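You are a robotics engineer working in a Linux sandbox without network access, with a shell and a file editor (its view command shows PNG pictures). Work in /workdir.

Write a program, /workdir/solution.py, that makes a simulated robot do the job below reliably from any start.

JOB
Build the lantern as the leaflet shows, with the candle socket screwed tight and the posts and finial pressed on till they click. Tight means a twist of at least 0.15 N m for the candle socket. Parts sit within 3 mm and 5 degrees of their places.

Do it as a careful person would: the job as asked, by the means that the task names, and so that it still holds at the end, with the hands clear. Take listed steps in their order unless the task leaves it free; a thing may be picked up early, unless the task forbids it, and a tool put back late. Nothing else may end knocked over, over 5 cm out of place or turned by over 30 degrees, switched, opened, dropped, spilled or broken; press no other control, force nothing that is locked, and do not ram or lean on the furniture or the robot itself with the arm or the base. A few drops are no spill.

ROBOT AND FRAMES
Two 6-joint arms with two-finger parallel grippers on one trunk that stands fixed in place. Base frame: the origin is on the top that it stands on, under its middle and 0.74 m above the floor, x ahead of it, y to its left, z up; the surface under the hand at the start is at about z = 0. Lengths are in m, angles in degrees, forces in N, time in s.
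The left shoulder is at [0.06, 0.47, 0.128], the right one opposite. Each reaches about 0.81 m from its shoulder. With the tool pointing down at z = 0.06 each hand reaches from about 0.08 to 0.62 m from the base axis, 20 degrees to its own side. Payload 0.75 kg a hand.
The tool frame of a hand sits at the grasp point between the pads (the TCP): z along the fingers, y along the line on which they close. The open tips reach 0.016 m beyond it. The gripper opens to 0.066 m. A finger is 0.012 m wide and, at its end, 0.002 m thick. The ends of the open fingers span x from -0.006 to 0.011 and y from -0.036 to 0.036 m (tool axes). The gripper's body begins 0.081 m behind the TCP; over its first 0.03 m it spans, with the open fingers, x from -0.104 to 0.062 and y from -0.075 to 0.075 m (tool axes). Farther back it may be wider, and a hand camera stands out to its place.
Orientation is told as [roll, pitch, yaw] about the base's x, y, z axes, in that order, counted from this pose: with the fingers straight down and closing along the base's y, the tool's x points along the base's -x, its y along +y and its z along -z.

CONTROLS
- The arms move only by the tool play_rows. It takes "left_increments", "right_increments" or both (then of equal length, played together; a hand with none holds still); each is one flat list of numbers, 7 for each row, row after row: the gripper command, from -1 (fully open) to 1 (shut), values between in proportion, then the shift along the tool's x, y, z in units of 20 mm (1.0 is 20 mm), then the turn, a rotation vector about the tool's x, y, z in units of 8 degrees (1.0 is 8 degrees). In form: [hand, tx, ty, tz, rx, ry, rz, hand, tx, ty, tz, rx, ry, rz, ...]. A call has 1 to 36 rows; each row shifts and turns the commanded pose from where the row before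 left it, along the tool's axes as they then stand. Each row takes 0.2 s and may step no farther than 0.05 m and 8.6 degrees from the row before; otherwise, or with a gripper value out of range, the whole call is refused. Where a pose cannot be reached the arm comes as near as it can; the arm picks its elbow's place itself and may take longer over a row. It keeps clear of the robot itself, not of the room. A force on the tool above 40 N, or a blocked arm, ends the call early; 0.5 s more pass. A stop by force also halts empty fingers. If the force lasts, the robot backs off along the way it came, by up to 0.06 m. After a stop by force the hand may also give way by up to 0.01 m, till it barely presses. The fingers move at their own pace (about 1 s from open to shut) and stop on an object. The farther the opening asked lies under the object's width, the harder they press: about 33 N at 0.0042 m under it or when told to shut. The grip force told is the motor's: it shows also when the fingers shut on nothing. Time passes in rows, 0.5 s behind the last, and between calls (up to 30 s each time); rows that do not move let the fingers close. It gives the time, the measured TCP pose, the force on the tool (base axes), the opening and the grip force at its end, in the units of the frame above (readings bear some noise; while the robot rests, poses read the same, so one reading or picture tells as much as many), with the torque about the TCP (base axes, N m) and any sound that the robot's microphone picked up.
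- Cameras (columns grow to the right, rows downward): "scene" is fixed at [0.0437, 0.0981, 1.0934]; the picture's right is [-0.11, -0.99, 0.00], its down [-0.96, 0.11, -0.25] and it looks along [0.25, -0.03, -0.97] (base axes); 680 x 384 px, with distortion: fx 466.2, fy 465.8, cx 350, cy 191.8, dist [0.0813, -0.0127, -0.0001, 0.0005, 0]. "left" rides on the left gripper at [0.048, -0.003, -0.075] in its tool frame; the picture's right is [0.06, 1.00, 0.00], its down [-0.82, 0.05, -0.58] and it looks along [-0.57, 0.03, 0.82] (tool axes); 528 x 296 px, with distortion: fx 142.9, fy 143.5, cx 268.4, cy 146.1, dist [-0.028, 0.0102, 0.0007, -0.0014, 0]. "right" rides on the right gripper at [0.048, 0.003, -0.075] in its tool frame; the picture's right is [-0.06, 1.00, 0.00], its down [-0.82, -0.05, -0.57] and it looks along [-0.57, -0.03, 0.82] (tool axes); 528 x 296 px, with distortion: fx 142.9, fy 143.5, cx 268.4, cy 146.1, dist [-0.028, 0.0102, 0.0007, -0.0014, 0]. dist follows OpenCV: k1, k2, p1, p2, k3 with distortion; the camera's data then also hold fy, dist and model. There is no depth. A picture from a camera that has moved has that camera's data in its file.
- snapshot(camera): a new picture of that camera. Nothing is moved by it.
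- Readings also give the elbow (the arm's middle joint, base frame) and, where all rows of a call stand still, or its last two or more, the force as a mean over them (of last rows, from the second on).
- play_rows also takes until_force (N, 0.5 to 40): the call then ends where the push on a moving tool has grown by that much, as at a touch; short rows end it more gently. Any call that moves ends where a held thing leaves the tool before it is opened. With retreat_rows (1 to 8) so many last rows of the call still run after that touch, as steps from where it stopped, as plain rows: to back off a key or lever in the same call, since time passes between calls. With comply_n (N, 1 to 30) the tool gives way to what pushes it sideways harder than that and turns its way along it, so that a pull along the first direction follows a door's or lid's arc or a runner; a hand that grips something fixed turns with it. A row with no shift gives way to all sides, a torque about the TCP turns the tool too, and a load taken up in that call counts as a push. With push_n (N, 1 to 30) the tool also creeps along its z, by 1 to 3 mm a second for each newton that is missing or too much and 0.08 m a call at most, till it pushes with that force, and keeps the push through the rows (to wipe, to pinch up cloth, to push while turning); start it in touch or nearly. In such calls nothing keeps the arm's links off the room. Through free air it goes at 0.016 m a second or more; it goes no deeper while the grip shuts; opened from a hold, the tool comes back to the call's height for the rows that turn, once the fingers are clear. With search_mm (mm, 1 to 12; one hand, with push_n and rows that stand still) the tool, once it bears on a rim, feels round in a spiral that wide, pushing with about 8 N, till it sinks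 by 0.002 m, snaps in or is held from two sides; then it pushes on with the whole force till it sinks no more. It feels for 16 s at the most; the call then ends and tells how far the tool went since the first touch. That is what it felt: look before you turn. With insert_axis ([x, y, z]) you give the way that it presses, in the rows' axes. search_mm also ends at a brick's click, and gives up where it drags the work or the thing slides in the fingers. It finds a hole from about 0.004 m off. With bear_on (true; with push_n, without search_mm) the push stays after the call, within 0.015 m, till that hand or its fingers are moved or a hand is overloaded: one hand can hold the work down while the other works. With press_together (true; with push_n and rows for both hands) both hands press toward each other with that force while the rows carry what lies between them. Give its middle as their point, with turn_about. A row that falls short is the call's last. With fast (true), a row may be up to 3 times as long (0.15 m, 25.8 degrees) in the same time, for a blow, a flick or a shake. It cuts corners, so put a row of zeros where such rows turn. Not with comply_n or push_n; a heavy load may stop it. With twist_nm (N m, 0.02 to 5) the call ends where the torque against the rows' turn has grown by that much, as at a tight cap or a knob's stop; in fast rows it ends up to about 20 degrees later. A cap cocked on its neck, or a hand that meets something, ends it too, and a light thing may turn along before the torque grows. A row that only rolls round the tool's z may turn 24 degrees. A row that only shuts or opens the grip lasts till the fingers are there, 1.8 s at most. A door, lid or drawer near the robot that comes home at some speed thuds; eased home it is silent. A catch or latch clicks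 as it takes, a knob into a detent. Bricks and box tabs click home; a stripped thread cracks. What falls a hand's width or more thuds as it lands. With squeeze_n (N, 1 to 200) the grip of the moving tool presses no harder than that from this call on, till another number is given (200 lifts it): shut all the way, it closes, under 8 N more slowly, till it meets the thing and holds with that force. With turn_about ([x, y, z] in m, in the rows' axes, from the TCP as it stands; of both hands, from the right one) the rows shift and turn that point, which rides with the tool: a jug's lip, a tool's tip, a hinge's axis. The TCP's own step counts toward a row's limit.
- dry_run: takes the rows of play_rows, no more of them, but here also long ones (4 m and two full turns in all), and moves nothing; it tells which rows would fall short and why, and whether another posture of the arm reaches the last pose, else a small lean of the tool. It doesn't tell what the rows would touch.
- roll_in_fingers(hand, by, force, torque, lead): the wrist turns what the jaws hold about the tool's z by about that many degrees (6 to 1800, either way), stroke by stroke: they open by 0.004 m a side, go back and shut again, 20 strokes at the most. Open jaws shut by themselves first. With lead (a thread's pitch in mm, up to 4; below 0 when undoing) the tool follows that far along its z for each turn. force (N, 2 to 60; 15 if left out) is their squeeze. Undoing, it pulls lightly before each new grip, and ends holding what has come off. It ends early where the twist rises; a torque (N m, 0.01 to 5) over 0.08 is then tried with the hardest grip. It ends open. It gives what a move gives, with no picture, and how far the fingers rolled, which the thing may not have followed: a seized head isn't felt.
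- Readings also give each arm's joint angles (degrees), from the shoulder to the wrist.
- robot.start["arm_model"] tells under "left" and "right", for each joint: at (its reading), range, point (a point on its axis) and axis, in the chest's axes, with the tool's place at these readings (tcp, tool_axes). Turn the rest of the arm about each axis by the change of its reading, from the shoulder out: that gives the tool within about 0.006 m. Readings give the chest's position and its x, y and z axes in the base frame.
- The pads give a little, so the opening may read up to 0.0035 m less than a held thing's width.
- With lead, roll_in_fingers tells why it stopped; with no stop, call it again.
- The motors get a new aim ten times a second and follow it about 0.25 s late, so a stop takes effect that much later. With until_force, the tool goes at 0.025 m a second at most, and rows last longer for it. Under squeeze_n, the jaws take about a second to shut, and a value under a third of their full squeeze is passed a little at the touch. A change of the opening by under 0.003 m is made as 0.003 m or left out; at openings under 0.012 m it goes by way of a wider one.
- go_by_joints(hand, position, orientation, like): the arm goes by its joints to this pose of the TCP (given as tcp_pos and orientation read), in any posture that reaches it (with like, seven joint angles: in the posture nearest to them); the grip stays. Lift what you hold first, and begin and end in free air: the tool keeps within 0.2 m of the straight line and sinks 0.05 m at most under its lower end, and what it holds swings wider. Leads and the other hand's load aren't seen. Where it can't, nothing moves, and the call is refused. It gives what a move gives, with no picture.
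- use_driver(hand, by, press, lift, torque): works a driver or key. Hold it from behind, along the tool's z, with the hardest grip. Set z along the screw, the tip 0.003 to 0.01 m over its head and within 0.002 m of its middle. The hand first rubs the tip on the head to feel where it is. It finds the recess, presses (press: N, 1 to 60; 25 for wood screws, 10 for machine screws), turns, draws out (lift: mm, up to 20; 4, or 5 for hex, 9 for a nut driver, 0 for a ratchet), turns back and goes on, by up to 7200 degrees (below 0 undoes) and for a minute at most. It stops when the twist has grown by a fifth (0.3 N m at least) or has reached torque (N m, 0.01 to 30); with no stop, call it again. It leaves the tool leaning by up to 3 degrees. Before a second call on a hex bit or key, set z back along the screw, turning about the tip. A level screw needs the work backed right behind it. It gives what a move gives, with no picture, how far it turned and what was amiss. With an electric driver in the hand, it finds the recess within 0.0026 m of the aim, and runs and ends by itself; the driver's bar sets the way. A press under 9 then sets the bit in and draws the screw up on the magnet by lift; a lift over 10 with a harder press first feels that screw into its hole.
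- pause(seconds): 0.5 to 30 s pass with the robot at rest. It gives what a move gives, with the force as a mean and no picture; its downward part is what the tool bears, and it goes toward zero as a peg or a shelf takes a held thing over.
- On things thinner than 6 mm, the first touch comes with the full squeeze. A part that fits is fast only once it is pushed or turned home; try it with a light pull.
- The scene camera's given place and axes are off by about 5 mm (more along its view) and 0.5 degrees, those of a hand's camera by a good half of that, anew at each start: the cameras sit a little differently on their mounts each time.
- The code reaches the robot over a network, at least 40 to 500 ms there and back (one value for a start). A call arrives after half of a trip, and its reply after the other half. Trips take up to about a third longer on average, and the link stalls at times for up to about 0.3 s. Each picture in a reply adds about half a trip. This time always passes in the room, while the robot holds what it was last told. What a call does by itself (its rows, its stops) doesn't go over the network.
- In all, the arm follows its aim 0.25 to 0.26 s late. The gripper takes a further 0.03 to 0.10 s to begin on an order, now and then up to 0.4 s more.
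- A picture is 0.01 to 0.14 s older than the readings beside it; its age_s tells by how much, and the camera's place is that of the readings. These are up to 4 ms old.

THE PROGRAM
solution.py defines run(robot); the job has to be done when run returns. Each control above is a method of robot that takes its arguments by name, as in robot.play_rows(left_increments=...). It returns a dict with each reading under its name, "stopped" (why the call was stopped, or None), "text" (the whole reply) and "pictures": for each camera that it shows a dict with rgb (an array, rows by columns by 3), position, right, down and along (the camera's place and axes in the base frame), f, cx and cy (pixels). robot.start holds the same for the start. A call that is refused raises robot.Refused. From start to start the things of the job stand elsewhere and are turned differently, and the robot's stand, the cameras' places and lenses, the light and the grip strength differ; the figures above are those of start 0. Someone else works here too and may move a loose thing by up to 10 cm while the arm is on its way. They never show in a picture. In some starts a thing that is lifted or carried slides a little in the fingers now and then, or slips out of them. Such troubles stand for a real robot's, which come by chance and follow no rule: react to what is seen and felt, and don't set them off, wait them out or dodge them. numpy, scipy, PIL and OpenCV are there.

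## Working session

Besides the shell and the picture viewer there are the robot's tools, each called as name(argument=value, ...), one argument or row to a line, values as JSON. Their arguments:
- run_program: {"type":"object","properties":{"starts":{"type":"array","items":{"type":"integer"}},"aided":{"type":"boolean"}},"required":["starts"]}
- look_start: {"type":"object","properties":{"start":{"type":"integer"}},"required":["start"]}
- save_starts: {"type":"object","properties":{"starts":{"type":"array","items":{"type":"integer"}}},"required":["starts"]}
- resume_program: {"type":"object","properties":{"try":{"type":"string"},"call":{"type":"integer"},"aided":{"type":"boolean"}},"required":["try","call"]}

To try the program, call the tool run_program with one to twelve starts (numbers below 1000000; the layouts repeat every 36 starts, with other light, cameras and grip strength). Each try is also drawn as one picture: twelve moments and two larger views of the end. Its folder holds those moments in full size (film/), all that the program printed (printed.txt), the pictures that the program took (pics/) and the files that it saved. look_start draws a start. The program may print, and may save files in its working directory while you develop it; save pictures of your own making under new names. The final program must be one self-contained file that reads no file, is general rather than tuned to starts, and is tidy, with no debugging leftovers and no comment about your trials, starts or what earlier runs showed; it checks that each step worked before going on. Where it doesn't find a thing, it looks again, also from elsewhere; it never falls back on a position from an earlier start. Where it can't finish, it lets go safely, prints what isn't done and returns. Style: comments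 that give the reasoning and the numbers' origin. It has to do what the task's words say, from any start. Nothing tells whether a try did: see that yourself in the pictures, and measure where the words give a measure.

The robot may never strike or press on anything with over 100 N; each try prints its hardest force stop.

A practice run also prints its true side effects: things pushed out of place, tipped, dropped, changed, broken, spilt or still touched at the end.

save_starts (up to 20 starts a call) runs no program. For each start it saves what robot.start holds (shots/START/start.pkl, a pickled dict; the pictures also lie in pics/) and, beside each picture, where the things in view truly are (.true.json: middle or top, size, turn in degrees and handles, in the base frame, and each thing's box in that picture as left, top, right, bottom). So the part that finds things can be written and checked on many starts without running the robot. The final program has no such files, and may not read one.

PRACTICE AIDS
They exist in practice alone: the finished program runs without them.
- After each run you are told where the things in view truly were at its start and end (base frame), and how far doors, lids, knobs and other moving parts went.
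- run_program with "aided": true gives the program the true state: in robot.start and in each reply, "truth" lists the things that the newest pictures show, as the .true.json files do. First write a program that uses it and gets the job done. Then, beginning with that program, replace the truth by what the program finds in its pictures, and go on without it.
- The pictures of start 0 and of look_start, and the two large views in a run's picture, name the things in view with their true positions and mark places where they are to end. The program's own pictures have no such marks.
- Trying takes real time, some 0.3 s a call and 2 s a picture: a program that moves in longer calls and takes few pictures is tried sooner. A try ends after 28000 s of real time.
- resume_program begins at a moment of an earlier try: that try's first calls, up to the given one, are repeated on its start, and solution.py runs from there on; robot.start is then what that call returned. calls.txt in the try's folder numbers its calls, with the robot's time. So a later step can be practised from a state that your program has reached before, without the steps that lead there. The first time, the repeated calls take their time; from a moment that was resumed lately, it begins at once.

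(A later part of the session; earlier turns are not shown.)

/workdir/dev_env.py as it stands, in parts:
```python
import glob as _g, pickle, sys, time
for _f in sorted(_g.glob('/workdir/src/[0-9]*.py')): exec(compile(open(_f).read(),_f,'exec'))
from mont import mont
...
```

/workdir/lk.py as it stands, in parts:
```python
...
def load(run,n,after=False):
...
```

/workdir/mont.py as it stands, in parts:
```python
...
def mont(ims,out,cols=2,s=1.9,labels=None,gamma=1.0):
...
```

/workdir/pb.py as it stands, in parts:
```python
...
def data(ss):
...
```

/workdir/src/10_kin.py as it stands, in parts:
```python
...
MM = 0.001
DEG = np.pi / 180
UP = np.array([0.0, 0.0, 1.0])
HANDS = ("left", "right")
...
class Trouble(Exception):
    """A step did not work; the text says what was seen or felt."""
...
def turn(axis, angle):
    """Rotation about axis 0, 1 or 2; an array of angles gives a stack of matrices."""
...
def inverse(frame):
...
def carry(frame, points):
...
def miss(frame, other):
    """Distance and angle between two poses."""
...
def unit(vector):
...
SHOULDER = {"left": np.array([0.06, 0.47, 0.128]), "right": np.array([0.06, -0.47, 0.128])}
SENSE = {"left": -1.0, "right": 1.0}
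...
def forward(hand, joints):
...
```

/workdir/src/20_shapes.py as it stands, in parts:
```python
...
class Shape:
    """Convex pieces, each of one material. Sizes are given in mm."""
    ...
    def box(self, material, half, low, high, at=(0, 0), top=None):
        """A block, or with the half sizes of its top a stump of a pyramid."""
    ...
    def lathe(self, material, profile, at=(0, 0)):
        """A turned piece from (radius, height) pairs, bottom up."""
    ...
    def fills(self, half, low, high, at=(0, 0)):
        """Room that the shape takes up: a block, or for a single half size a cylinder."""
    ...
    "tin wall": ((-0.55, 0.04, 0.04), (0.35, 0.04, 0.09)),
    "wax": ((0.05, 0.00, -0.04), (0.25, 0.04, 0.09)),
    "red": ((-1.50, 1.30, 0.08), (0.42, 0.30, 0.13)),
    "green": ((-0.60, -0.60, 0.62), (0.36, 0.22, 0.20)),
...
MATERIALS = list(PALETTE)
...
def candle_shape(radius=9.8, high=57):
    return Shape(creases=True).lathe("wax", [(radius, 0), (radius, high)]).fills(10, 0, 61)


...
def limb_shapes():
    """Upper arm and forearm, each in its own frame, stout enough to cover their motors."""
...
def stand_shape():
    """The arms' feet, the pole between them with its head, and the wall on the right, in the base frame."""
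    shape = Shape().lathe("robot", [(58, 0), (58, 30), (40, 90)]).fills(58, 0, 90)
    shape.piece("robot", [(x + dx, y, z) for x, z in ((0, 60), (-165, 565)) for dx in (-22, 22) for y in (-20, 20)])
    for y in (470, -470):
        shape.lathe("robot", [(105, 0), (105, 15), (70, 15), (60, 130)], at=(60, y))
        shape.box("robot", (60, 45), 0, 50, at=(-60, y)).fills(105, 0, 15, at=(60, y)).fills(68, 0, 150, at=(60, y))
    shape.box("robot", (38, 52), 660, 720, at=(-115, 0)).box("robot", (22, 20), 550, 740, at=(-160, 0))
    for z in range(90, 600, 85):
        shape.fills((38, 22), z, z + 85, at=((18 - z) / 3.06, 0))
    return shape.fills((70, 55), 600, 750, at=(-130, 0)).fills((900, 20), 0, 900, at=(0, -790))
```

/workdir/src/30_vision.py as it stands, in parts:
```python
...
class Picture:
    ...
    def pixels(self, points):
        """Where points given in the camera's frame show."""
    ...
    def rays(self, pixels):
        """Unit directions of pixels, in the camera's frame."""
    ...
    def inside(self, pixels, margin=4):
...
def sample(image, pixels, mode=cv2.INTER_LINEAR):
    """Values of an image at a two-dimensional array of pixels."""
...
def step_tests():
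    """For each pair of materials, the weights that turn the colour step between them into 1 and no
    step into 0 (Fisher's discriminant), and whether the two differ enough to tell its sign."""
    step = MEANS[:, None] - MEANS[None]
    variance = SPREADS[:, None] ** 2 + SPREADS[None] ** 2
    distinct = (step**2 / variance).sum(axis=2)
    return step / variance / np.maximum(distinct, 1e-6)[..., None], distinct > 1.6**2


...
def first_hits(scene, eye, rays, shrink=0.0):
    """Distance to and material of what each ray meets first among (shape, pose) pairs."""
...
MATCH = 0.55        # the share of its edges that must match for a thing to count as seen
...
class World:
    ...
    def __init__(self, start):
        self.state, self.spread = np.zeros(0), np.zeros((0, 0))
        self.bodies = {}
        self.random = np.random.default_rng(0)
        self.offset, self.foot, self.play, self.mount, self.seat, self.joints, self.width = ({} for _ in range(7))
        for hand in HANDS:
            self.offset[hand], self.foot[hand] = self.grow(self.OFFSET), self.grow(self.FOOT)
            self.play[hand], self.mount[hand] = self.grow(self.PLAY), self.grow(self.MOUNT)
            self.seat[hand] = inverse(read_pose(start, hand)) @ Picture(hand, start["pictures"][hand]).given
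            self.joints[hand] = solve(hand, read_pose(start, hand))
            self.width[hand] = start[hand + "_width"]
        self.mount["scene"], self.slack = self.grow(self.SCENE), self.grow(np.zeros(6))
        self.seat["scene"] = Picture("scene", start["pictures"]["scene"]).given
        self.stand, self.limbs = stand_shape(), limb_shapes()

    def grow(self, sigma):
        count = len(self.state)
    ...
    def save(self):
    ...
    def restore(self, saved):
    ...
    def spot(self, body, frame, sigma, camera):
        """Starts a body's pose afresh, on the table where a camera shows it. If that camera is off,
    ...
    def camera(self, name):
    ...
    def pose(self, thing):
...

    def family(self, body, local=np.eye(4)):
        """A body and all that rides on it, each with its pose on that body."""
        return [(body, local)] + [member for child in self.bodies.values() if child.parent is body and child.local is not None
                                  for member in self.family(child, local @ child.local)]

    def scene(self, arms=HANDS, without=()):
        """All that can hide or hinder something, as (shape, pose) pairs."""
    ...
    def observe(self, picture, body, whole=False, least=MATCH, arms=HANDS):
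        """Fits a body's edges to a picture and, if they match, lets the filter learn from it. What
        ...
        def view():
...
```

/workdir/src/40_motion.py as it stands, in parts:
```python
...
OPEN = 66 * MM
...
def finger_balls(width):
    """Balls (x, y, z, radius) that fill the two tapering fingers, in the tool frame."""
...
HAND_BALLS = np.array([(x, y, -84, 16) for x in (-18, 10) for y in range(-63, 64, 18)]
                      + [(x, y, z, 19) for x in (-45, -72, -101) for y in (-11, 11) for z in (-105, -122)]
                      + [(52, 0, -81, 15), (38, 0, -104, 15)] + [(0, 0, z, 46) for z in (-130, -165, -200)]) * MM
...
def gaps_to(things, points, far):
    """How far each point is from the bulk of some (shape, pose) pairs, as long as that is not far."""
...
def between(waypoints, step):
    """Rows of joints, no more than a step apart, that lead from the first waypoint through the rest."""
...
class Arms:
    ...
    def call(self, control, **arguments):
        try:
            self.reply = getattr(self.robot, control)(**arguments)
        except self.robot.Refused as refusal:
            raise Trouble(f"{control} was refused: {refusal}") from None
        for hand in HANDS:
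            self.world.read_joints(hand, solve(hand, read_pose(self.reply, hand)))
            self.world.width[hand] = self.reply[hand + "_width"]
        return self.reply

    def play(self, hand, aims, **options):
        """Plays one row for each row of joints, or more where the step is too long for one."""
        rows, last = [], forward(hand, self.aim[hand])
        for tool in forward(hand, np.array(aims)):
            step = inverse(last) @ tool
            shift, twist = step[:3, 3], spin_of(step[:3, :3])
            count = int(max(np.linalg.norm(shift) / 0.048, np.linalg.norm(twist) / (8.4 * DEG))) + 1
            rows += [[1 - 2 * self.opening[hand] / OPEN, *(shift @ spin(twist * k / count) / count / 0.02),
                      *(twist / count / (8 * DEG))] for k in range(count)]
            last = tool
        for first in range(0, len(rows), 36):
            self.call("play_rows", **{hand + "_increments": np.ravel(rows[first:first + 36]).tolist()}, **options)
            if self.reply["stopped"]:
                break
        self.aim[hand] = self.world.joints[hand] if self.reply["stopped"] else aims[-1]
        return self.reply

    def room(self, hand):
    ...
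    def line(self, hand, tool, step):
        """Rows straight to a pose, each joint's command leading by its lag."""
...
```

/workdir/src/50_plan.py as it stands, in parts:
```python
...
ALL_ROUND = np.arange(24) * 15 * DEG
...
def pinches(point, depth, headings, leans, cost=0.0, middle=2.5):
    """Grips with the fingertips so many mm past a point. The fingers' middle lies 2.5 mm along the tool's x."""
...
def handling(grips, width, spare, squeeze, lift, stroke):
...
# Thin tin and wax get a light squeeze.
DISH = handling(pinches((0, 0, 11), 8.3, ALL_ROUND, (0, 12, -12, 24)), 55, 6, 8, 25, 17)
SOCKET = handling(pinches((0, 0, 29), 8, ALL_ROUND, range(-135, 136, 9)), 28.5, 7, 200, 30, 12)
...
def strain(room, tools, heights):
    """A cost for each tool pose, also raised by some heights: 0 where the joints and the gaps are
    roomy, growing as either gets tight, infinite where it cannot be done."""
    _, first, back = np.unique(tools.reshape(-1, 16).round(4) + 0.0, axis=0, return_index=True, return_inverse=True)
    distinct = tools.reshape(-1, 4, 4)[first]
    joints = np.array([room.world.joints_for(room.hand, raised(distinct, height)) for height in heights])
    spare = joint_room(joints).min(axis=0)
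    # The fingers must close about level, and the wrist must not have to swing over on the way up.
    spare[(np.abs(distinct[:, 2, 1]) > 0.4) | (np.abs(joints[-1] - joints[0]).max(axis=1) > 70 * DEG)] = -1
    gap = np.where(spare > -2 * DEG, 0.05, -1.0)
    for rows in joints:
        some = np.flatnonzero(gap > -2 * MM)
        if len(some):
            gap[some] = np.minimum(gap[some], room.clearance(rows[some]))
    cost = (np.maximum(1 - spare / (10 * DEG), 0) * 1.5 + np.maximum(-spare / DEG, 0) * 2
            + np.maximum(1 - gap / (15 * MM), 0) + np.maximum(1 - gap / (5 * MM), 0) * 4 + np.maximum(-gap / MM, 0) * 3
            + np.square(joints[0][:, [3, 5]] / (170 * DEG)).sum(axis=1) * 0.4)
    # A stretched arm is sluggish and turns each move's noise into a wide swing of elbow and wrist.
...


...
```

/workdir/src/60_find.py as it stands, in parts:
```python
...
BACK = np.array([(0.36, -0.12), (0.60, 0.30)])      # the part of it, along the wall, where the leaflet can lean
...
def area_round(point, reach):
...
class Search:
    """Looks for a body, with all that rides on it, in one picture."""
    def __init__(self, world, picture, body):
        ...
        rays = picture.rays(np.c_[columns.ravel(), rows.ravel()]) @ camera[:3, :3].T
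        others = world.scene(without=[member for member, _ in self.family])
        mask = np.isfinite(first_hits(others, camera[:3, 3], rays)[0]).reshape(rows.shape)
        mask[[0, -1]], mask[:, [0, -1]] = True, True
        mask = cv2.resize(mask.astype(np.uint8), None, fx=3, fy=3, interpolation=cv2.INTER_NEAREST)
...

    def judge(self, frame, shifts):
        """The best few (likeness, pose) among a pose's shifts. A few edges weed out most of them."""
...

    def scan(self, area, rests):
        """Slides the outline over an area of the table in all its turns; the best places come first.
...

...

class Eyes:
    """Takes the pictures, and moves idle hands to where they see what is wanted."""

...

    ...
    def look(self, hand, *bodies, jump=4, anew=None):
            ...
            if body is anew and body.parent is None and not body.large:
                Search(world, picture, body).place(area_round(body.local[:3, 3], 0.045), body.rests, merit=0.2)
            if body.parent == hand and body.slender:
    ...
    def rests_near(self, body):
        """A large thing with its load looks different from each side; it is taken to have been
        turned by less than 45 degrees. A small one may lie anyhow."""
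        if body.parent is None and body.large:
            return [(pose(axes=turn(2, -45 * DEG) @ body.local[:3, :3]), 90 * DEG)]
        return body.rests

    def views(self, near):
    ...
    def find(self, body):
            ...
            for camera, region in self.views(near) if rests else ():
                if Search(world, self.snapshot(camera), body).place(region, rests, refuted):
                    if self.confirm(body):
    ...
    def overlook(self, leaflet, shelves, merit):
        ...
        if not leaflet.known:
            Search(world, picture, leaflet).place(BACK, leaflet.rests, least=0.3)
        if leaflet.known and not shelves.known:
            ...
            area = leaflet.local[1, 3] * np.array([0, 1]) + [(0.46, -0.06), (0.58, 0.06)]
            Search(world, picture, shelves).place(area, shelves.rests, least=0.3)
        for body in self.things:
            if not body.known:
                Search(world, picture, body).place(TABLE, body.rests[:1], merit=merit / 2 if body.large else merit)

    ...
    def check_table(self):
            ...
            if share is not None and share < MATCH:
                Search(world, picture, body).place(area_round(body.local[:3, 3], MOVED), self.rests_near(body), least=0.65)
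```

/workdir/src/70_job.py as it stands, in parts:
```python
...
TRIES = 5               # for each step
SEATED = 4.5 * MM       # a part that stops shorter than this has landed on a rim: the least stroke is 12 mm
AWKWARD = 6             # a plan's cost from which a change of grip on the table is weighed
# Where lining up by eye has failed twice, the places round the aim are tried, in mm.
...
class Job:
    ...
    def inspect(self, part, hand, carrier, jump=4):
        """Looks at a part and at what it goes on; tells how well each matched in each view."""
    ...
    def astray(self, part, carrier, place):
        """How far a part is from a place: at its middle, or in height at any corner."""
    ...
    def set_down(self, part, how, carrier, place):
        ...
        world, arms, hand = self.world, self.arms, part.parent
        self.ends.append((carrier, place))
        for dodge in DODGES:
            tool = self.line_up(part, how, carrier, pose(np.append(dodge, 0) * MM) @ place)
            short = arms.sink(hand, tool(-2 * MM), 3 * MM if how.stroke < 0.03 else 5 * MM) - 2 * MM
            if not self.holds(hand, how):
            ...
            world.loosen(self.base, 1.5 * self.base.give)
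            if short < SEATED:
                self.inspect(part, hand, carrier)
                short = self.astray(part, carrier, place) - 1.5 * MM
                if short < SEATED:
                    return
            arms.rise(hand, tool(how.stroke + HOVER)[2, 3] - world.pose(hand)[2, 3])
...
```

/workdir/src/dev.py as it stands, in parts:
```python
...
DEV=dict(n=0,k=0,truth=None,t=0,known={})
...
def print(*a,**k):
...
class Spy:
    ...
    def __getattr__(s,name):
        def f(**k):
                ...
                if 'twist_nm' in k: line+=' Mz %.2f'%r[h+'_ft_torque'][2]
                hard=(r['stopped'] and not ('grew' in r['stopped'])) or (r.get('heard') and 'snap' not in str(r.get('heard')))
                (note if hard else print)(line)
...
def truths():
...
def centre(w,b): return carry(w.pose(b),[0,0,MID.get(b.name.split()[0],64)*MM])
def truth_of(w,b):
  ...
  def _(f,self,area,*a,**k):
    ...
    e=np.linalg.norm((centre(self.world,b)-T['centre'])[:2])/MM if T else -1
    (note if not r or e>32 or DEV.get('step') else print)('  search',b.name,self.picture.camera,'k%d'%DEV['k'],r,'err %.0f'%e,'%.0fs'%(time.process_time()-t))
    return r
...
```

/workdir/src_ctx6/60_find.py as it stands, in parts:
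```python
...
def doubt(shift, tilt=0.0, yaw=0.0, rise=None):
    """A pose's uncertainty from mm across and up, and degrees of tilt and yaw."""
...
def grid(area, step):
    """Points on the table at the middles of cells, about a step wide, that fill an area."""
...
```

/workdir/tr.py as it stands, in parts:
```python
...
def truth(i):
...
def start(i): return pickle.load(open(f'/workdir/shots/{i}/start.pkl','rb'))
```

```bash
cd /workdir && cat > pb2.py <<'EOF'
from pb import *
D=data((0,1));B=np.vstack([HAND_BALLS,finger_balls(OPEN)])
ims=[]
def panel(P,R,ax):
    im=np.full((400,400,3),255,np.uint8)
    for p,r in zip(P,R): cv2.circle(im,(int(200+p[ax[0]]*900),int((200 if ax[1]==1 else 390)-p[ax[1]]*900)),max(int(r*900),1),(120,160,220),-1)
    for v in range(-200,400,50):
        cv2.line(im,(200+int(v*.9),0),(200+int(v*.9),400),(0,0,0) if v==0 else (90,90,90),1);y=(200 if ax[1]==1 else 390)-int(v*.9);cv2.line(im,(0,y),(400,y),(0,0,0) if v==0 else (90,90,90),1)
    return im
for frame in('base','link1'):
    P=[];R=[]
    for h,a,b,Q in D:
        for q in Q[-4:]:
            p=carry(forward(h,q),B[:,:3])-SHOULDER[h]*(1,1,0)
            if frame=='link1': p=p@turn(2,SENSE[h]*q[0])
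            P.append(p);R.append(B[:,3])
    P=np.vstack(P);R=np.concatenate(R);m=np.hypot(P[:,0],P[:,1])<.22;P,R=P[m],R[m]
    for z in(.03,.08,.13):
        d=np.abs(P[:,2]-z);m=d<R+.004;ims.append(panel(P[m],np.sqrt(np.maximum(R[m]**2-d[m]**2,0)),(0,1)))
    d=np.abs(P[:,1]);m=d<R+.004;ims.append(panel(P[m],np.sqrt(np.maximum(R[m]**2-d[m]**2,0)),(0,2)))
mont(ims,'v/a.png',cols=4,s=0.9,labels=['base z30','z80','z130','xz','l1 z30','z80','z130','xz'])
EOF
python3 pb2.py
```

```text
(no output)
```

View /workdir/v/a.png

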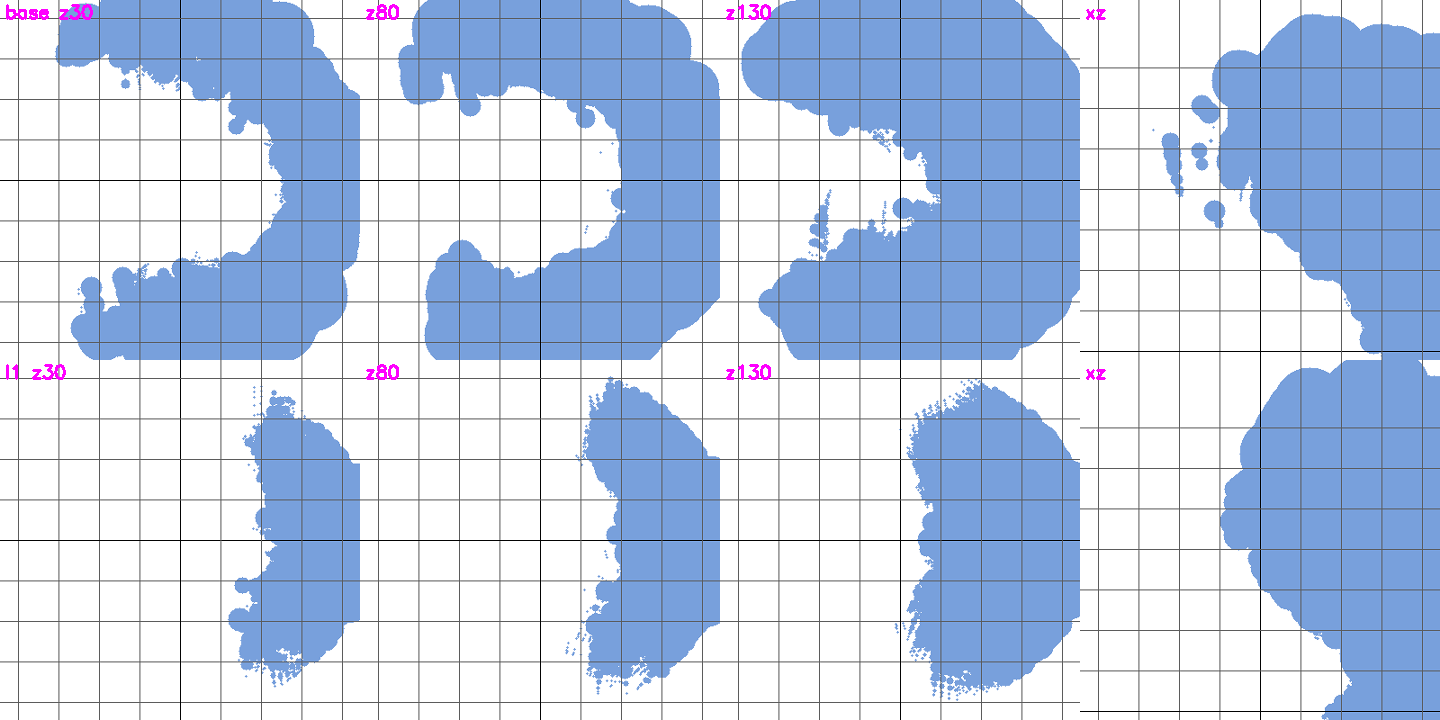

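```bash
cd /workdir && cat > pb3.py <<'EOF'
from pb import *
from scipy.optimize import minimize
D=data((0,1,2,3));B=np.vstack([HAND_BALLS,finger_balls(OPEN)])
def pts(h,q): 
    p=carry(forward(h,q),B[:,:3])-SHOULDER[h]*(1,1,0);return p
near=lambda h,q:np.linalg.norm((forward(h,q)[:3,3]-SHOULDER[h])[:2])<.3
F=np.array([pts(h,a) for h,a,b,Q in D if near(h,a)]);K=np.array([pts(h,b) for h,a,b,Q in D if b is not None and near(h,b)])
qa=np.array([a for h,a,b,Q in D if near(h,a)]);qb=np.array([b for h,a,b,Q in D if b is not None and near(h,b)])
print(len(F),len(K))
def cyl(P,x,r,hgt,hx=None):
    a=np.hypot(P[...,0]-x,P[...,1])-r;b=P[...,2]-hgt
    return np.hypot(np.maximum(a,0),np.maximum(b,0))+np.minimum(np.maximum(a,b),0)
def gap(P,v):
    v=v*MM
    g=np.minimum(np.minimum(cyl(P,v[6],v[0],v[1]),cyl(P,v[6],v[2],v[3])),cyl(P,v[6],v[4],v[5]))-B[:,3]
    g[:,len(HAND_BALLS):]-=v[7]
    return g.min(1)/MM
def loss(v): return np.logaddexp(0,-gap(F,v)/2).sum()+np.logaddexp(0,gap(K,v)/2).sum()*2
r=minimize(loss,[125,40,105,100,70,150,0,0],method='Powell',options=dict(maxfev=1500));v=r.x;print(v.round(),r.fun)
print('free',np.percentile(gap(F,v),[0,1,5,10,25,50]).round(),'blocked',np.percentile(gap(K,v),[10,50,75,90,95,99,100]).round())
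g=gap(K,v)
for i in np.argsort(-g)[:10]: 
    j=np.argmin(np.hypot(K[i,:,0],K[i,:,1]));print('%.0f'%g[i],(qb[i]/DEG).round(),(K[i,j]/MM).round(),(B[j]/MM).round())
EOF
python3 pb3.py
```

```text
1658 694
[109.  82.  96.  88.  48. 154.  -1.   3.] 1955.6420236784516
free [-94. -19.  -7.  -4.   1.  12.] blocked [-13.  -4.  -1.   3.   5.  11.  19.]
19 [136. -47. 140.  14. 114.  33.] [-13.   1. 211.] [ 10. -41. -18.   8.]
15 [ -8. -53. 159. -45.  97. 116.] [-13.  50. 194.] [ 10.  63. -84.  16.]
14 [ 17. -61. 153. -33.  97. -78.] [  1. -35. 210.] [-18.  63. -84.  16.]
14 [-76.   7. 147.  32. 112.  14.] [ 64.  35. 138.] [ -8.  41. -18.   8.]
13 [133. -42. 156. -45.  97. -53.] [ 15.  44. 184.] [-18.  63. -84.  16.]
13 [ -20.  -27.  160.   56.  100. -141.] [ 46.  47. 176.] [ 10.  63. -84.  16.]
12 [ -91.  -38.  159.   50.   95. -131.] [ 54.  21. 180.] [ 10. -63. -84.  16.]
11 [  -3.  -66.  155.  -10.   72. -152.] [ 10.   6. 211.] [ -72.   11. -122.   19.]
11 [ 84. -49. 154. -39. 101. -56.] [ 28.   8. 200.] [-18.  63. -84.  16.]
10 [-124.    0.  138.   12.  103.    9.] [-28. -57. 110.] [  8. -34.  15.   1.]
```

```bash
cd /workdir && awk '/^#54 /,/^#56 /' runs/019_start23/texts.txt | grep -v "^right_\|^chest" | cut -c1-600; grep -A1 "^#6[2-4] " runs/019_start23/texts.txt | head; awk '/TROUBLE/{n++} n==1' runs/019_start23/log.txt | cut -c1-170 | head -12; awk '/^#45 /,/^#46 /' runs/019_start2/texts.txt | grep -v "^right_\|^chest" | cut -c1-600; cat runs/019_start23/calls.txt | sed -n 54,58p | cut -c1-200
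```

```text
#54 play_rows
time: 174.2
left_tcp_pos: [0.2174, 0.4759, 0.0853]
left_orientation: [-1.0, 37.4, 100.4]
left_contact_force: [0.4, 0.8, 3.7]
left_ft_torque: [-0.01, 0.14, -0.02]
left_width: 0.0425
left_grasp_force: 0.1
left_joint angles: [-43.3, -21.4, 0.0, 149.6, 32.3, 76.1, 42.5]
left_elbow: [0.021, 0.4331, 0.4291]
left hand out of reach, approached as far as the arm can: row 24 (row 24: the arm would meet the robot's body; short by 0.013 m and 0.0 degrees)
left joints allow a turn about the tool's z of: [210.0, -130.0]
#56 play_rows
#62 play_rows
time: 184.0
--
#64 play_rows
time: 191.9
TROUBLE the socket does not let the fingers down round it 
  #62 t184 l r6  F[ 2  0 -5] w42.5  
     err [2.7 4.1 54.3]mm [1.7 -1.1 0.6]d
 FIND socket
  #64 t192 l r33  F[-2  0  1] w65.9  
  search socket left k25 True err 3 1s
  look25 l base:0.81(0.1 0.1d)E[-3.6 -1.4 -0.2] holder:0.76(0.3 0.0d)E[1.6 -1.0 0.1] roof:0.92(0.1 0.1d)E[0.3 0.4 -0.5] socket:0.79(2.1 0.7d)E[-2.1 -1.2 -0.6] finial:0.96
TAKE socket left lean 45 cost 2.9
  #67 t199 l r20  F[0 2 2] w42.1  
     err [2.8 6.0 54.3]mm [1.4 -0.8 0.8]d
  search socket left k27 True err 3 1s
  look27 l base:0.45(0.0 0.0d)E[-3.7 -1.4 -0.2] socket:0.91(2.0 0.2d)E[-1.6 -3.2 -0.6]
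#45 play_rows
time: 179.3
left_tcp_pos: [0.1864, 0.165, 0.0522]
left_orientation: [3.4, 0.7, -72.4]
left_contact_force: [0.2, -0.5, 0.9]
left_ft_torque: [-0.04, 0.03, -0.01]
left_width: 0.0514
left_grasp_force: 7.2
left_joint angles: [69.6, 4.9, 0.0, 119.7, -4.1, 56.0, -0.6]
left_elbow: [0.0899, 0.39, 0.4221]
left joints allow a turn about the tool's z of: [170.0, -170.0]
stopped in row 9 (left hand): the force on the tool changed by as much as was asked; the commanded pose now lies on the row's line, as far along as the tool got
#46 play_rows
54 174.2 s play_rows
55 174.3 s snapshot
56 176.8 s play_rows
57 177.9 s play_rows
58 179.1 s play_rows
```

```bash
cd /workdir && cat > cs.py <<'EOF'
# candle crops from scene start pictures and hand looks, with tints of top / side against the local table
from lk import *
ims=[];rows=[]
def one(pic,cam,c,box):
    P=lambda p:pic.pixels(carry(inverse(cam),p))
    u=P(c+(0,0,.03))
    if not pic.inside(u,box//2): return
    a=np.arange(16)*np.pi/8;ring=np.c_[np.cos(a),np.sin(a),0*a]
    t=lambda p:np.median(sample(pic.tint,P(p)[None])[0],axis=0)
    tab=t(c+ring*.05);top=t(c+ring*.006+(0,0,.057));d=unit((cam[:3,3]-c)*(1,1,0))*.01
    side=t(c+d+np.outer(np.linspace(.015,.045,5),UP));rows.append(np.r_[top-tab,side-tab])
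    x,y=(u-box/2).astype(int);ims.append(cv2.resize(pic.rgb[y:y+box,x:x+box].astype(np.uint8),(120,120),interpolation=cv2.INTER_CUBIC))
for i in range(36):
    S=start(i);T=truth(i);T=list(T.values()) if isinstance(T,dict) else T
    c=[t for t in T if t['name']=='lantern candle']
    if not c: continue
    pic=Picture('scene',S['pictures']['scene']);one(pic,pic.given,np.array(c[0]['centre'])*(1,1,0),44)
mont(ims,'v/a.png',cols=12,s=1)
EOF
python3 cs.py
```

```text
(no output)
```

View /workdir/v/a.png

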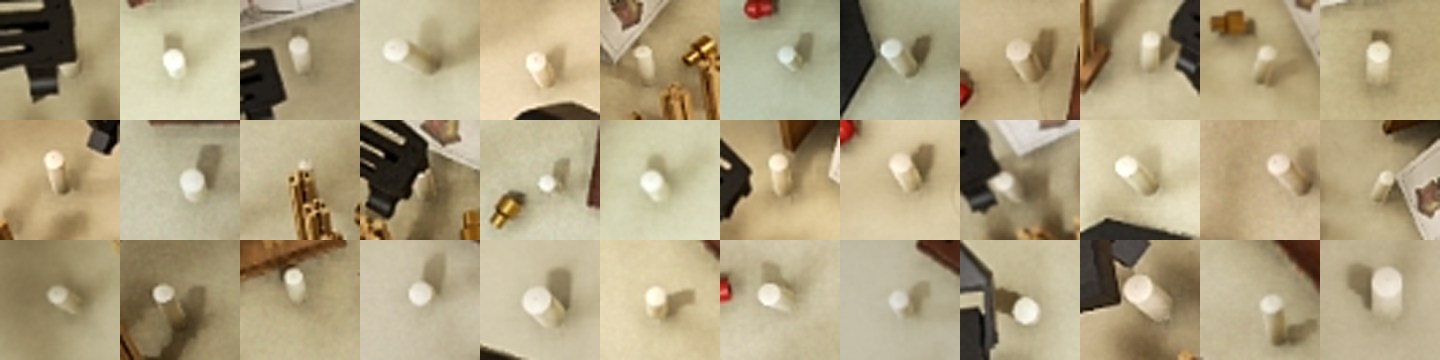

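```bash
cd /workdir && cat >> cs.py <<'EOF'
print('scene');print(np.percentile(rows,[5,25,50,75,95],axis=0).round(2))
rows.clear();ims.clear()
for run in _g.glob('runs/019_*'):
    for f in sorted(_g.glob(run+'/looks/???.pkl'))[2:]:
        n=int(f[-7:-4])
        job,pic,T=load(run,n,True);w=job.world
        c=[t for t in truths() if t['name']=='lantern candle'];b=[t for t in truths() if t['name']=='lantern base']
        if not c or not b or pic.camera=='scene': continue
        c=np.array(c[0]['centre'])*(1,1,0)+(centre(w,job.base)-b[0]['centre'])*(1,1,0);cam=w.camera(pic.camera)[0]
        if np.linalg.norm(cam[:3,3]-c)<.33: one(pic,cam,c,56)
print('hand',len(rows));print(np.percentile(rows,[5,25,50,75,95],axis=0).round(2))
mont([i[::-1,::-1] for i in ims[:36]],'v/a.png',cols=12,s=1)
EOF
sed -i 's/^ims=\[\];rows=\[\]/ims=[];rows=[];np.set_printoptions(precision=2)/' cs.py; python3 cs.py
```

```text
scene
[[-0.4  -0.05 -0.13 -0.48 -0.03 -0.1 ]
 [ 0.01 -0.02 -0.08 -0.18 -0.01 -0.02]
 [ 0.08 -0.01 -0.05 -0.08  0.01  0.03]
 [ 0.17 -0.   -0.03  0.03  0.04  0.08]
 [ 0.27  0.02  0.03  0.2   0.07  0.15]]Traceback (most recent call last):
  File "/workdir/cs.py", line 21, in <module>
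    for run in _g.glob('runs/019_*'):
               ^^
NameError: name '_g' is not defined
```

```bash
cd /workdir && sed -i '2a import glob as _g' cs.py && python3 cs.py | tail -6
```

```text
hand 21
[[-1.47 -0.04 -0.13 -1.27 -0.03 -0.12]
 [-0.7  -0.03 -0.07 -0.68 -0.02 -0.05]
 [-0.24 -0.02 -0.07 -0.29  0.   -0.01]
 [ 0.2   0.03 -0.02  0.04  0.07  0.08]
 [ 0.38  0.28  0.37  0.4   0.26  0.25]]
```

View /workdir/v/a.png

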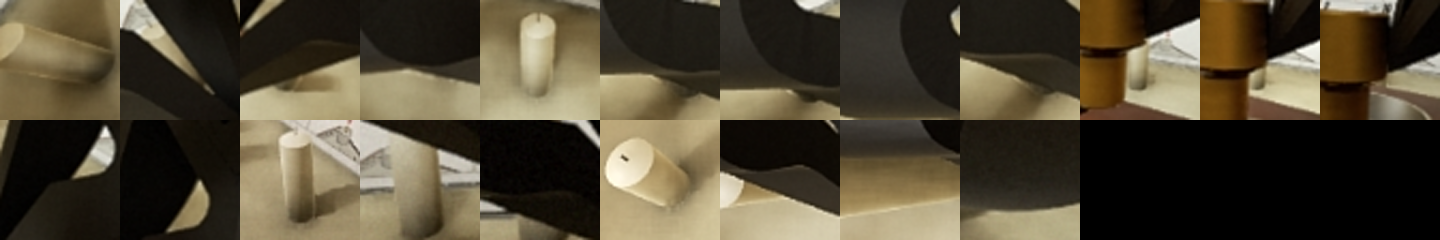

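```bash
cd /workdir && cat tf3.py; grep -h "stopped in" runs/019_start9/texts.txt | sed 's/row [0-9]*/row N/' | sort | uniq -c; grep -h "stopped" runs/01[2-8]*/texts.txt | sed 's/[0-9.]\+/N/g;s/left\|right/H/g' | sort | uniq -c | sort -rn | head -8
```

```text
from dev_env import *
import os
def sym_err(n,A,B):
    c=(0,0,.018) if n in('socket','finial') else (0,0,0)
    d=np.linalg.norm(carry(A,c)[:2]-carry(B,c)[:2])/MM
    if n in('socket','finial'): return d,np.arccos(np.clip(A[:3,2]@B[:3,2],-1,1))/DEG
    per={'base':90,'frame':90,'roof':90,'holder':180,'rack':360}.get(n)
    return d,0 if per is None else abs(((heading(A[:3,0])-heading(B[:3,0]))/DEG+per/2)%per-per/2)
_p=Search.place;M={}
def place(s,*a,**k):
    t=time.time();r=_p(s,*a,**k);M[s.body.name]=(r,time.time()-t);return r
Search.place=place
for i in map(int,sys.argv[2:]):
    class R:
        start=start(i)
        def snapshot(camera): return R.start
    job=Job(R);w=job.world;T=true_poses(truth(i));t=time.time();job.eyes.overlook(job.leaflet,job.shelves,float(sys.argv[1]));out=[]
    for b in job.eyes.things:
        if not b.known: out.append(b.name+':none')
        elif b.name in T:
            e=sym_err(b.name,w.pose(b),T[b.name])
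            out.append('%s%s%.0f'%(b.name[:3],'!!' if e[0]>32 else '?' if e[1]>30 else '',M[b.name][0]*100))
    print(i,[int(M[k][0]*100) for k in('leaflet','shelves')],' '.join(out),'%.0fs'%(time.time()-t),{k[:3]:int(v[1]) for k,v in M.items()} if i in(0,18) else '',flush=True)
    cv2.imwrite('v/f%d.png'%i,draw(w,Picture('scene',R.start['pictures']['scene']),[b for b in w.bodies.values() if b.known],s=2)[...,::-1])
      1 stopped in row N (left hand): the force on the tool changed by as much as was asked; the commanded pose now lies on the row's line, as far along as the tool got
      2 stopped in row N (left hand): the torque grew by the amount asked; the commanded pose is now the measured one
      3 stopped in row N (H hand): the force on the tool passed its limit at N N (the readings are from after the stop); the commanded pose is now the measured one
      2 stopped in row N (H hand): the torque grew by the amount asked; the commanded pose is now the measured one
      1 stopped in row N (H hand): the arm was blocked (hand on the other arm); the commanded pose is now the measured one
```

```bash
cd /workdir && cat > ed.py <<'EOF'
def sub(f,a,b,n=1):
    p='/workdir/src/'+f+'.py';s=open(p).read()
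    assert s.count(a)>=1 and (n==0 or s.count(a)==n),(f,a[:60],s.count(a))
    open(p,'w').write(s.replace(a,b))
EOF
python3 - <<'EOF'
from ed import sub
sub('20_shapes','''    "wax": ((0.05, 0.00, -0.04), (0.25, 0.04, 0.09)),
''','''    "wax": ((-0.02, 0.00, -0.01), (0.25, 0.04, 0.09)),
    "lit wax": ((0.20, -0.01, -0.06), (0.15, 0.04, 0.07)),
''')
sub('20_shapes','''    return Shape(creases=True).lathe("wax", [(radius, 0), (radius, high)]).fills(10, 0, 61)''',
'''    shape = Shape().lathe("wax", [(radius, 0), (radius, high - 0.1)])
    return shape.lathe("lit wax", [(radius, high - 0.1), (radius, high)]).fills(10, 0, 61)''')
sub('20_shapes','''        shape.box("robot", (60, 45), 0, 50, at=(-60, y)).fills(105, 0, 15, at=(60, y)).fills(68, 0, 150, at=(60, y))
''','''        # The robot itself keeps its hands this far from the feet, as dry_run tells.
        shape.box("robot", (60, 45), 0, 50, at=(-60, y)).fills(112, 0, 88, at=(60, y)).fills(64, 0, 155, at=(60, y))
''')
sub('30_vision','''    return step / variance / np.maximum(distinct, 1e-6)[..., None], distinct > 1.6**2
''','''    signed = distinct > 1.6**2
    # Shade only darkens, so the candle's top is the brighter even against things of nearly its colour.
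    top, alike = MATERIALS.index("lit wax"), [MATERIALS.index("table"), MATERIALS.index("wax")]
    signed[top, alike] = signed[alike, top] = True
    return step / variance / np.maximum(distinct, 1e-6)[..., None], signed
''')
sub('30_vision','''        self.stand, self.limbs = stand_shape(), limb_shapes()
''','''        self.stand, self.limbs = stand_shape(), limb_shapes()
        self.barred = {hand: [] for hand in HANDS}      # joints to which an arm would not go
''')
sub('40_motion','''            self.reply = getattr(self.robot, control)(**arguments)
        except self.robot.Refused as refusal:
            raise Trouble(f"{control} was refused: {refusal}") from None
''','''            self.reply = dict(getattr(self.robot, control)(**arguments))
        except self.robot.Refused as refusal:
            raise Trouble(f"{control} was refused: {refusal}") from None
        # A row that is out of reach also ends the call, but is told under a name of its own.
        self.reply["stopped"] = next((name for name in self.reply if "out of reach" in name), self.reply["stopped"])
''')
sub('40_motion','''        self.aim[hand] = self.world.joints[hand] if self.reply["stopped"] else aims[-1]
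        return self.reply
''','''        stopped, joints = self.reply["stopped"] or "", self.world.joints[hand]
        if "on the row's line" in stopped:
            way = np.array([self.aim[hand], *between([self.aim[hand], *aims], 0.05 * DEG)])
            joints = way[np.linalg.norm((forward(hand, way) - forward(hand, joints))[:, :3, 3], axis=1).argmin()]
        elif "out of reach" in stopped:
            self.world.barred[hand].append(aims[-1])
        self.aim[hand] = joints if stopped else aims[-1]
        return self.reply
''')
sub('50_plan','''    gap = np.where(spare > -2 * DEG, 0.05, -1.0)
''','''    for barred in room.world.barred[room.hand]:
        spare[(np.abs(joints - barred).max(axis=2) < 12 * DEG).any(axis=0)] = -1
    gap = np.where(spare > -2 * DEG, 0.05, -1.0)
''')
sub('50_plan','''DISH = handling(pinches((0, 0, 11), 8.3, ALL_ROUND, (0, 12, -12, 24)), 55, 6, 8, 25, 17)''','''DISH = handling(pinches((0, 0, 11), 8.3, ALL_ROUND, (0, 12, -12, 24)), 53.5, 7, 6, 25, 17)''')
sub('70_job','''SEATED = 4.5 * MM       # a part that stops shorter than this has landed on a rim: the least stroke is 12 mm
''','''SEATED = 4.5 * MM       # a part that is farther from its place stands on a rim: the least stroke is 12 mm
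''')
sub('70_job','''        self.ends.append((carrier, place))
        for dodge''','''        self.ends.append((carrier, place))
        # Half of its way in, a part is past the rim, and finds the rest when let go or pressed.
        enough = min(how.stroke / 2, 8 * MM)
        for dodge''')
sub('70_job','''            if short < SEATED:
                self.inspect(part, hand, carrier)
                short = self.astray(part, carrier, place) - 1.5 * MM
                if short < SEATED:
                    return''','''            if short < enough:
                self.inspect(part, hand, carrier)
                short = self.astray(part, carrier, place)
                if short < enough:
                    return''')
sub('60_find','''        others = world.scene(without=[member for member, _ in self.family])
        mask = np.isfinite(first_hits(others, camera[:3, 3], rays)[0]).reshape(rows.shape)
''','''        self.others = world.scene(without=[member for member, _ in self.family] + world.lost())
        mask = np.isfinite(first_hits(self.others, camera[:3, 3], rays)[0]).reshape(rows.shape)
''')
sub('30_vision','''    def family(self, body''','''    def lost(self):
        return [body for body in self.bodies.values() if not body.known]

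    def family(self, body''')
s=open('src/60_find.py').read()
a=s.index('    def scan(self');b=s.index('class Eyes')
s=s[:a]+'''    def scan(self, area, rest, period):
        """Slides the outline over an area of the table in all its turns; the best places come first.
        It is drawn anew for each tile, as it changes with the angle of view."""
        eye, radius = self.world.camera(self.picture.camera)[0][:3, 3], self.body.shape.radius
        tile = min(0.22 if self.picture.camera == "scene" else 0.1, (area[1] - area[0]).max())
        found = []
        for centre in grid(area, tile):
            pixel = np.linalg.norm(centre - eye) / self.picture.focal[0]
            shifts = grid(np.array([[-1, -1], [1, 1]]) * tile / 2, max(min(1.8 * pixel, radius / 7), 1.5 * MM))
            # From one turn to the next, the rim moves by some 6 px.
            for towards in np.arange(0, period + 1e-6, np.clip(6 * pixel / radius, 7 * DEG, 30 * DEG)):
                found += self.judge(pose(centre, turn(2, towards)) @ rest, shifts)
        return [frame for score, frame in sorted(found, key=lambda entry: -entry[0]) if score > 0.07]

    def candidates(self, area, rest, period, refuted):
        """The best few places that differ from each other and from refuted ones, and are not taken up."""
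        def among(frame, others, distance, angle):
            return any(np.less(miss(frame, other), (distance, angle)).all() for other in others)

        chosen, middle = [], self.body.shape.corners.mean(axis=0, keepdims=True)
        for frame in self.scan(area, rest, period):
            if (len(chosen) < 8 and not among(frame, chosen, 12 * MM, 20 * DEG) and not among(frame, refuted, 25 * MM, 50 * DEG)
                    and (self.body.large or gaps_to(self.others, carry(frame, middle), 0.01)[0] > -5 * MM)):
                chosen.append(frame)
        return chosen

    def place(self, area, rests, merit, refuted=(), least=MATCH):
        """Fits the body at the best places in turn and leaves it at the best of them, if enough of its
        edges match there and the match has some merit (1 is perfect). Tells whether it did. The first
        way to rest is the likely one; the others have more look-alikes than cases, and count half."""
        world, body = self.world, self.body
        before = best = world.save()
        for odds, frames in [(0.5 if count else 1, self.candidates(area, *rest, refuted)) for count, rest in enumerate(rests)]:
            for frame in frames:
                world.restore(before)
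                world.spot(body, frame, doubt(6, 0.05, np.clip(0.4 / body.shape.radius, 4, 15), 0.3), self.picture.camera)
                share = world.observe(self.picture, body, whole=True, least=least) or 0
                value = odds * share * sum(score for score, _ in self.judge(body.local, np.zeros((1, 3))))
                if share >= least and value > merit:
                    best, merit = world.save(), value
        world.restore(best)
        self.merit = merit
        return best is not before


'''+s[b:]
open('src/60_find.py','w').write(s)
sub('60_find','''.place(area_round(body.local[:3, 3], 0.045), body.rests, merit=0.2)''','''.place(area_round(body.local[:3, 3], 0.045), self.rests_near(body), 0.2)''')
sub('60_find','''        turned by less than 45 degrees. A small one may lie anyhow."""
        if body.parent is None and body.large:
            return [(pose(axes=turn(2, -45 * DEG) @ body.local[:3, :3]), 90 * DEG)]
        return body.rests
''','''        turned by less than 45 degrees. A small one may lie anyhow, but most likely as it did."""
        if body.parent is None and body.large:
            return [(pose(axes=turn(2, -45 * DEG) @ body.local[:3, :3]), 90 * DEG)]
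        return sorted(body.rests, key=lambda rest: abs(rest[0][2, 2] - self.world.pose(body)[2, 2]))
''')
sub('60_find','.place(region, rests, refuted)','.place(region, rests, 0.1, refuted)')
sub('60_find','.place(BACK, leaflet.rests, least=0.3)','.place(BACK, leaflet.rests, 0.03, least=0.3)')
sub('60_find','.place(area, shelves.rests, least=0.3)','.place(area, shelves.rests, 0.03, least=0.3)')
sub('60_find','merit=merit / 2 if body.large else merit)','merit / 2 if body.large else merit)')
sub('60_find','self.rests_near(body), least=0.65)','self.rests_near(body), 0.1, least=0.65)')
sub('dev',"hard=(r['stopped'] and not ('grew' in r['stopped']))","hard=(r['stopped'] and not ('asked' in r['stopped'])) or extra.keys()-{'heard'}")
sub('dev',"""'k%d'%DEV['k'],r,'err %.0f'%e,""","""'k%d'%DEV['k'],r,'m%.2f'%self.merit,'err %.0f'%e,""")
EOF
cat > hs.py <<'EOF'
# search for small parts in logged hand pictures: merits of true and false matches per rest
from lk import *
import glob as _g
res={}
for run in sorted(sum((_g.glob('runs/%s*'%p) for p in sys.argv[2].split(',')),[])):
    last=pickle.load(open(run+'/cp_0.pkl','rb'))['k']
    for n in range(5,last+1):
        job,pic,T=load(run,n,True);w=job.world
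        if pic.camera=='scene': continue
        cam=w.camera(pic.camera)[0];ray=cam[:3,:3]@pic.rays([[268,90]])[0];spot=cam[:3,3]-ray*cam[2,3]/ray[2]
        for name in sys.argv[1].split(','):
            b=w.bodies[name];t=truth_of(w,b);sv=w.save();t0=time.time()
            for ri,rest in enumerate(b.rests):
                w.restore(sv);b.local=None;S=Search(w,pic,b);r=S.place(area_round(spot,.13),[rest],.03)
                if r:
                    e=np.linalg.norm((centre(w,b)-t['centre'])[:2])/MM if t else 999
                    res.setdefault((name,ri,'true' if e<20 and ri==0 else 'near' if e<50 else 'false'),[]).append('%d(%s:%d)'%(S.merit*100,run.split('start')[1],n) if S.merit>.15 and e>20 else '%d'%(S.merit*100))
            w.restore(sv)
for k in sorted(res): print(k,' '.join(sorted(res[k],key=lambda s:-int(s.split('(')[0]))[:12]))
EOF
export OMP_NUM_THREADS=1 OPENBLAS_NUM_THREADS=1; (time python3 hs.py candle,dish 019 > f1.txt 2>&1) 2>&1 | grep real & (time python3 hs.py socket,finial 019 > f2.txt 2>&1) 2>&1 | grep real; wait; cat f1.txt f2.txt
```

```text
real	4m5.175s
real	4m45.923s
('candle', 0, 'false') 4 3 3
('candle', 0, 'true') 74 43 43
('candle', 1, 'false') 50(2:12) 41(2:11) 25(2:8) 23(14:8) 22(9:8) 20(23:9) 18(2:5) 17(14:11) 17(14:13) 17(23:13) 13 12
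('candle', 1, 'near') 48(9:12) 30(14:12)
('dish', 0, 'false') 14 13 13 11 8 7 6 6 4 4 3
('dish', 0, 'true') 72 65 64 28 13
('finial', 0, 'true') 59 59 50 49 44 40
('finial', 1, 'near') 23 19
('socket', 0, 'false') 19(2:8) 17(14:11) 16(23:10) 14
('socket', 0, 'true') 54 47 43 14
('socket', 1, 'false') 8
('socket', 2, 'false') 7 6 4
```

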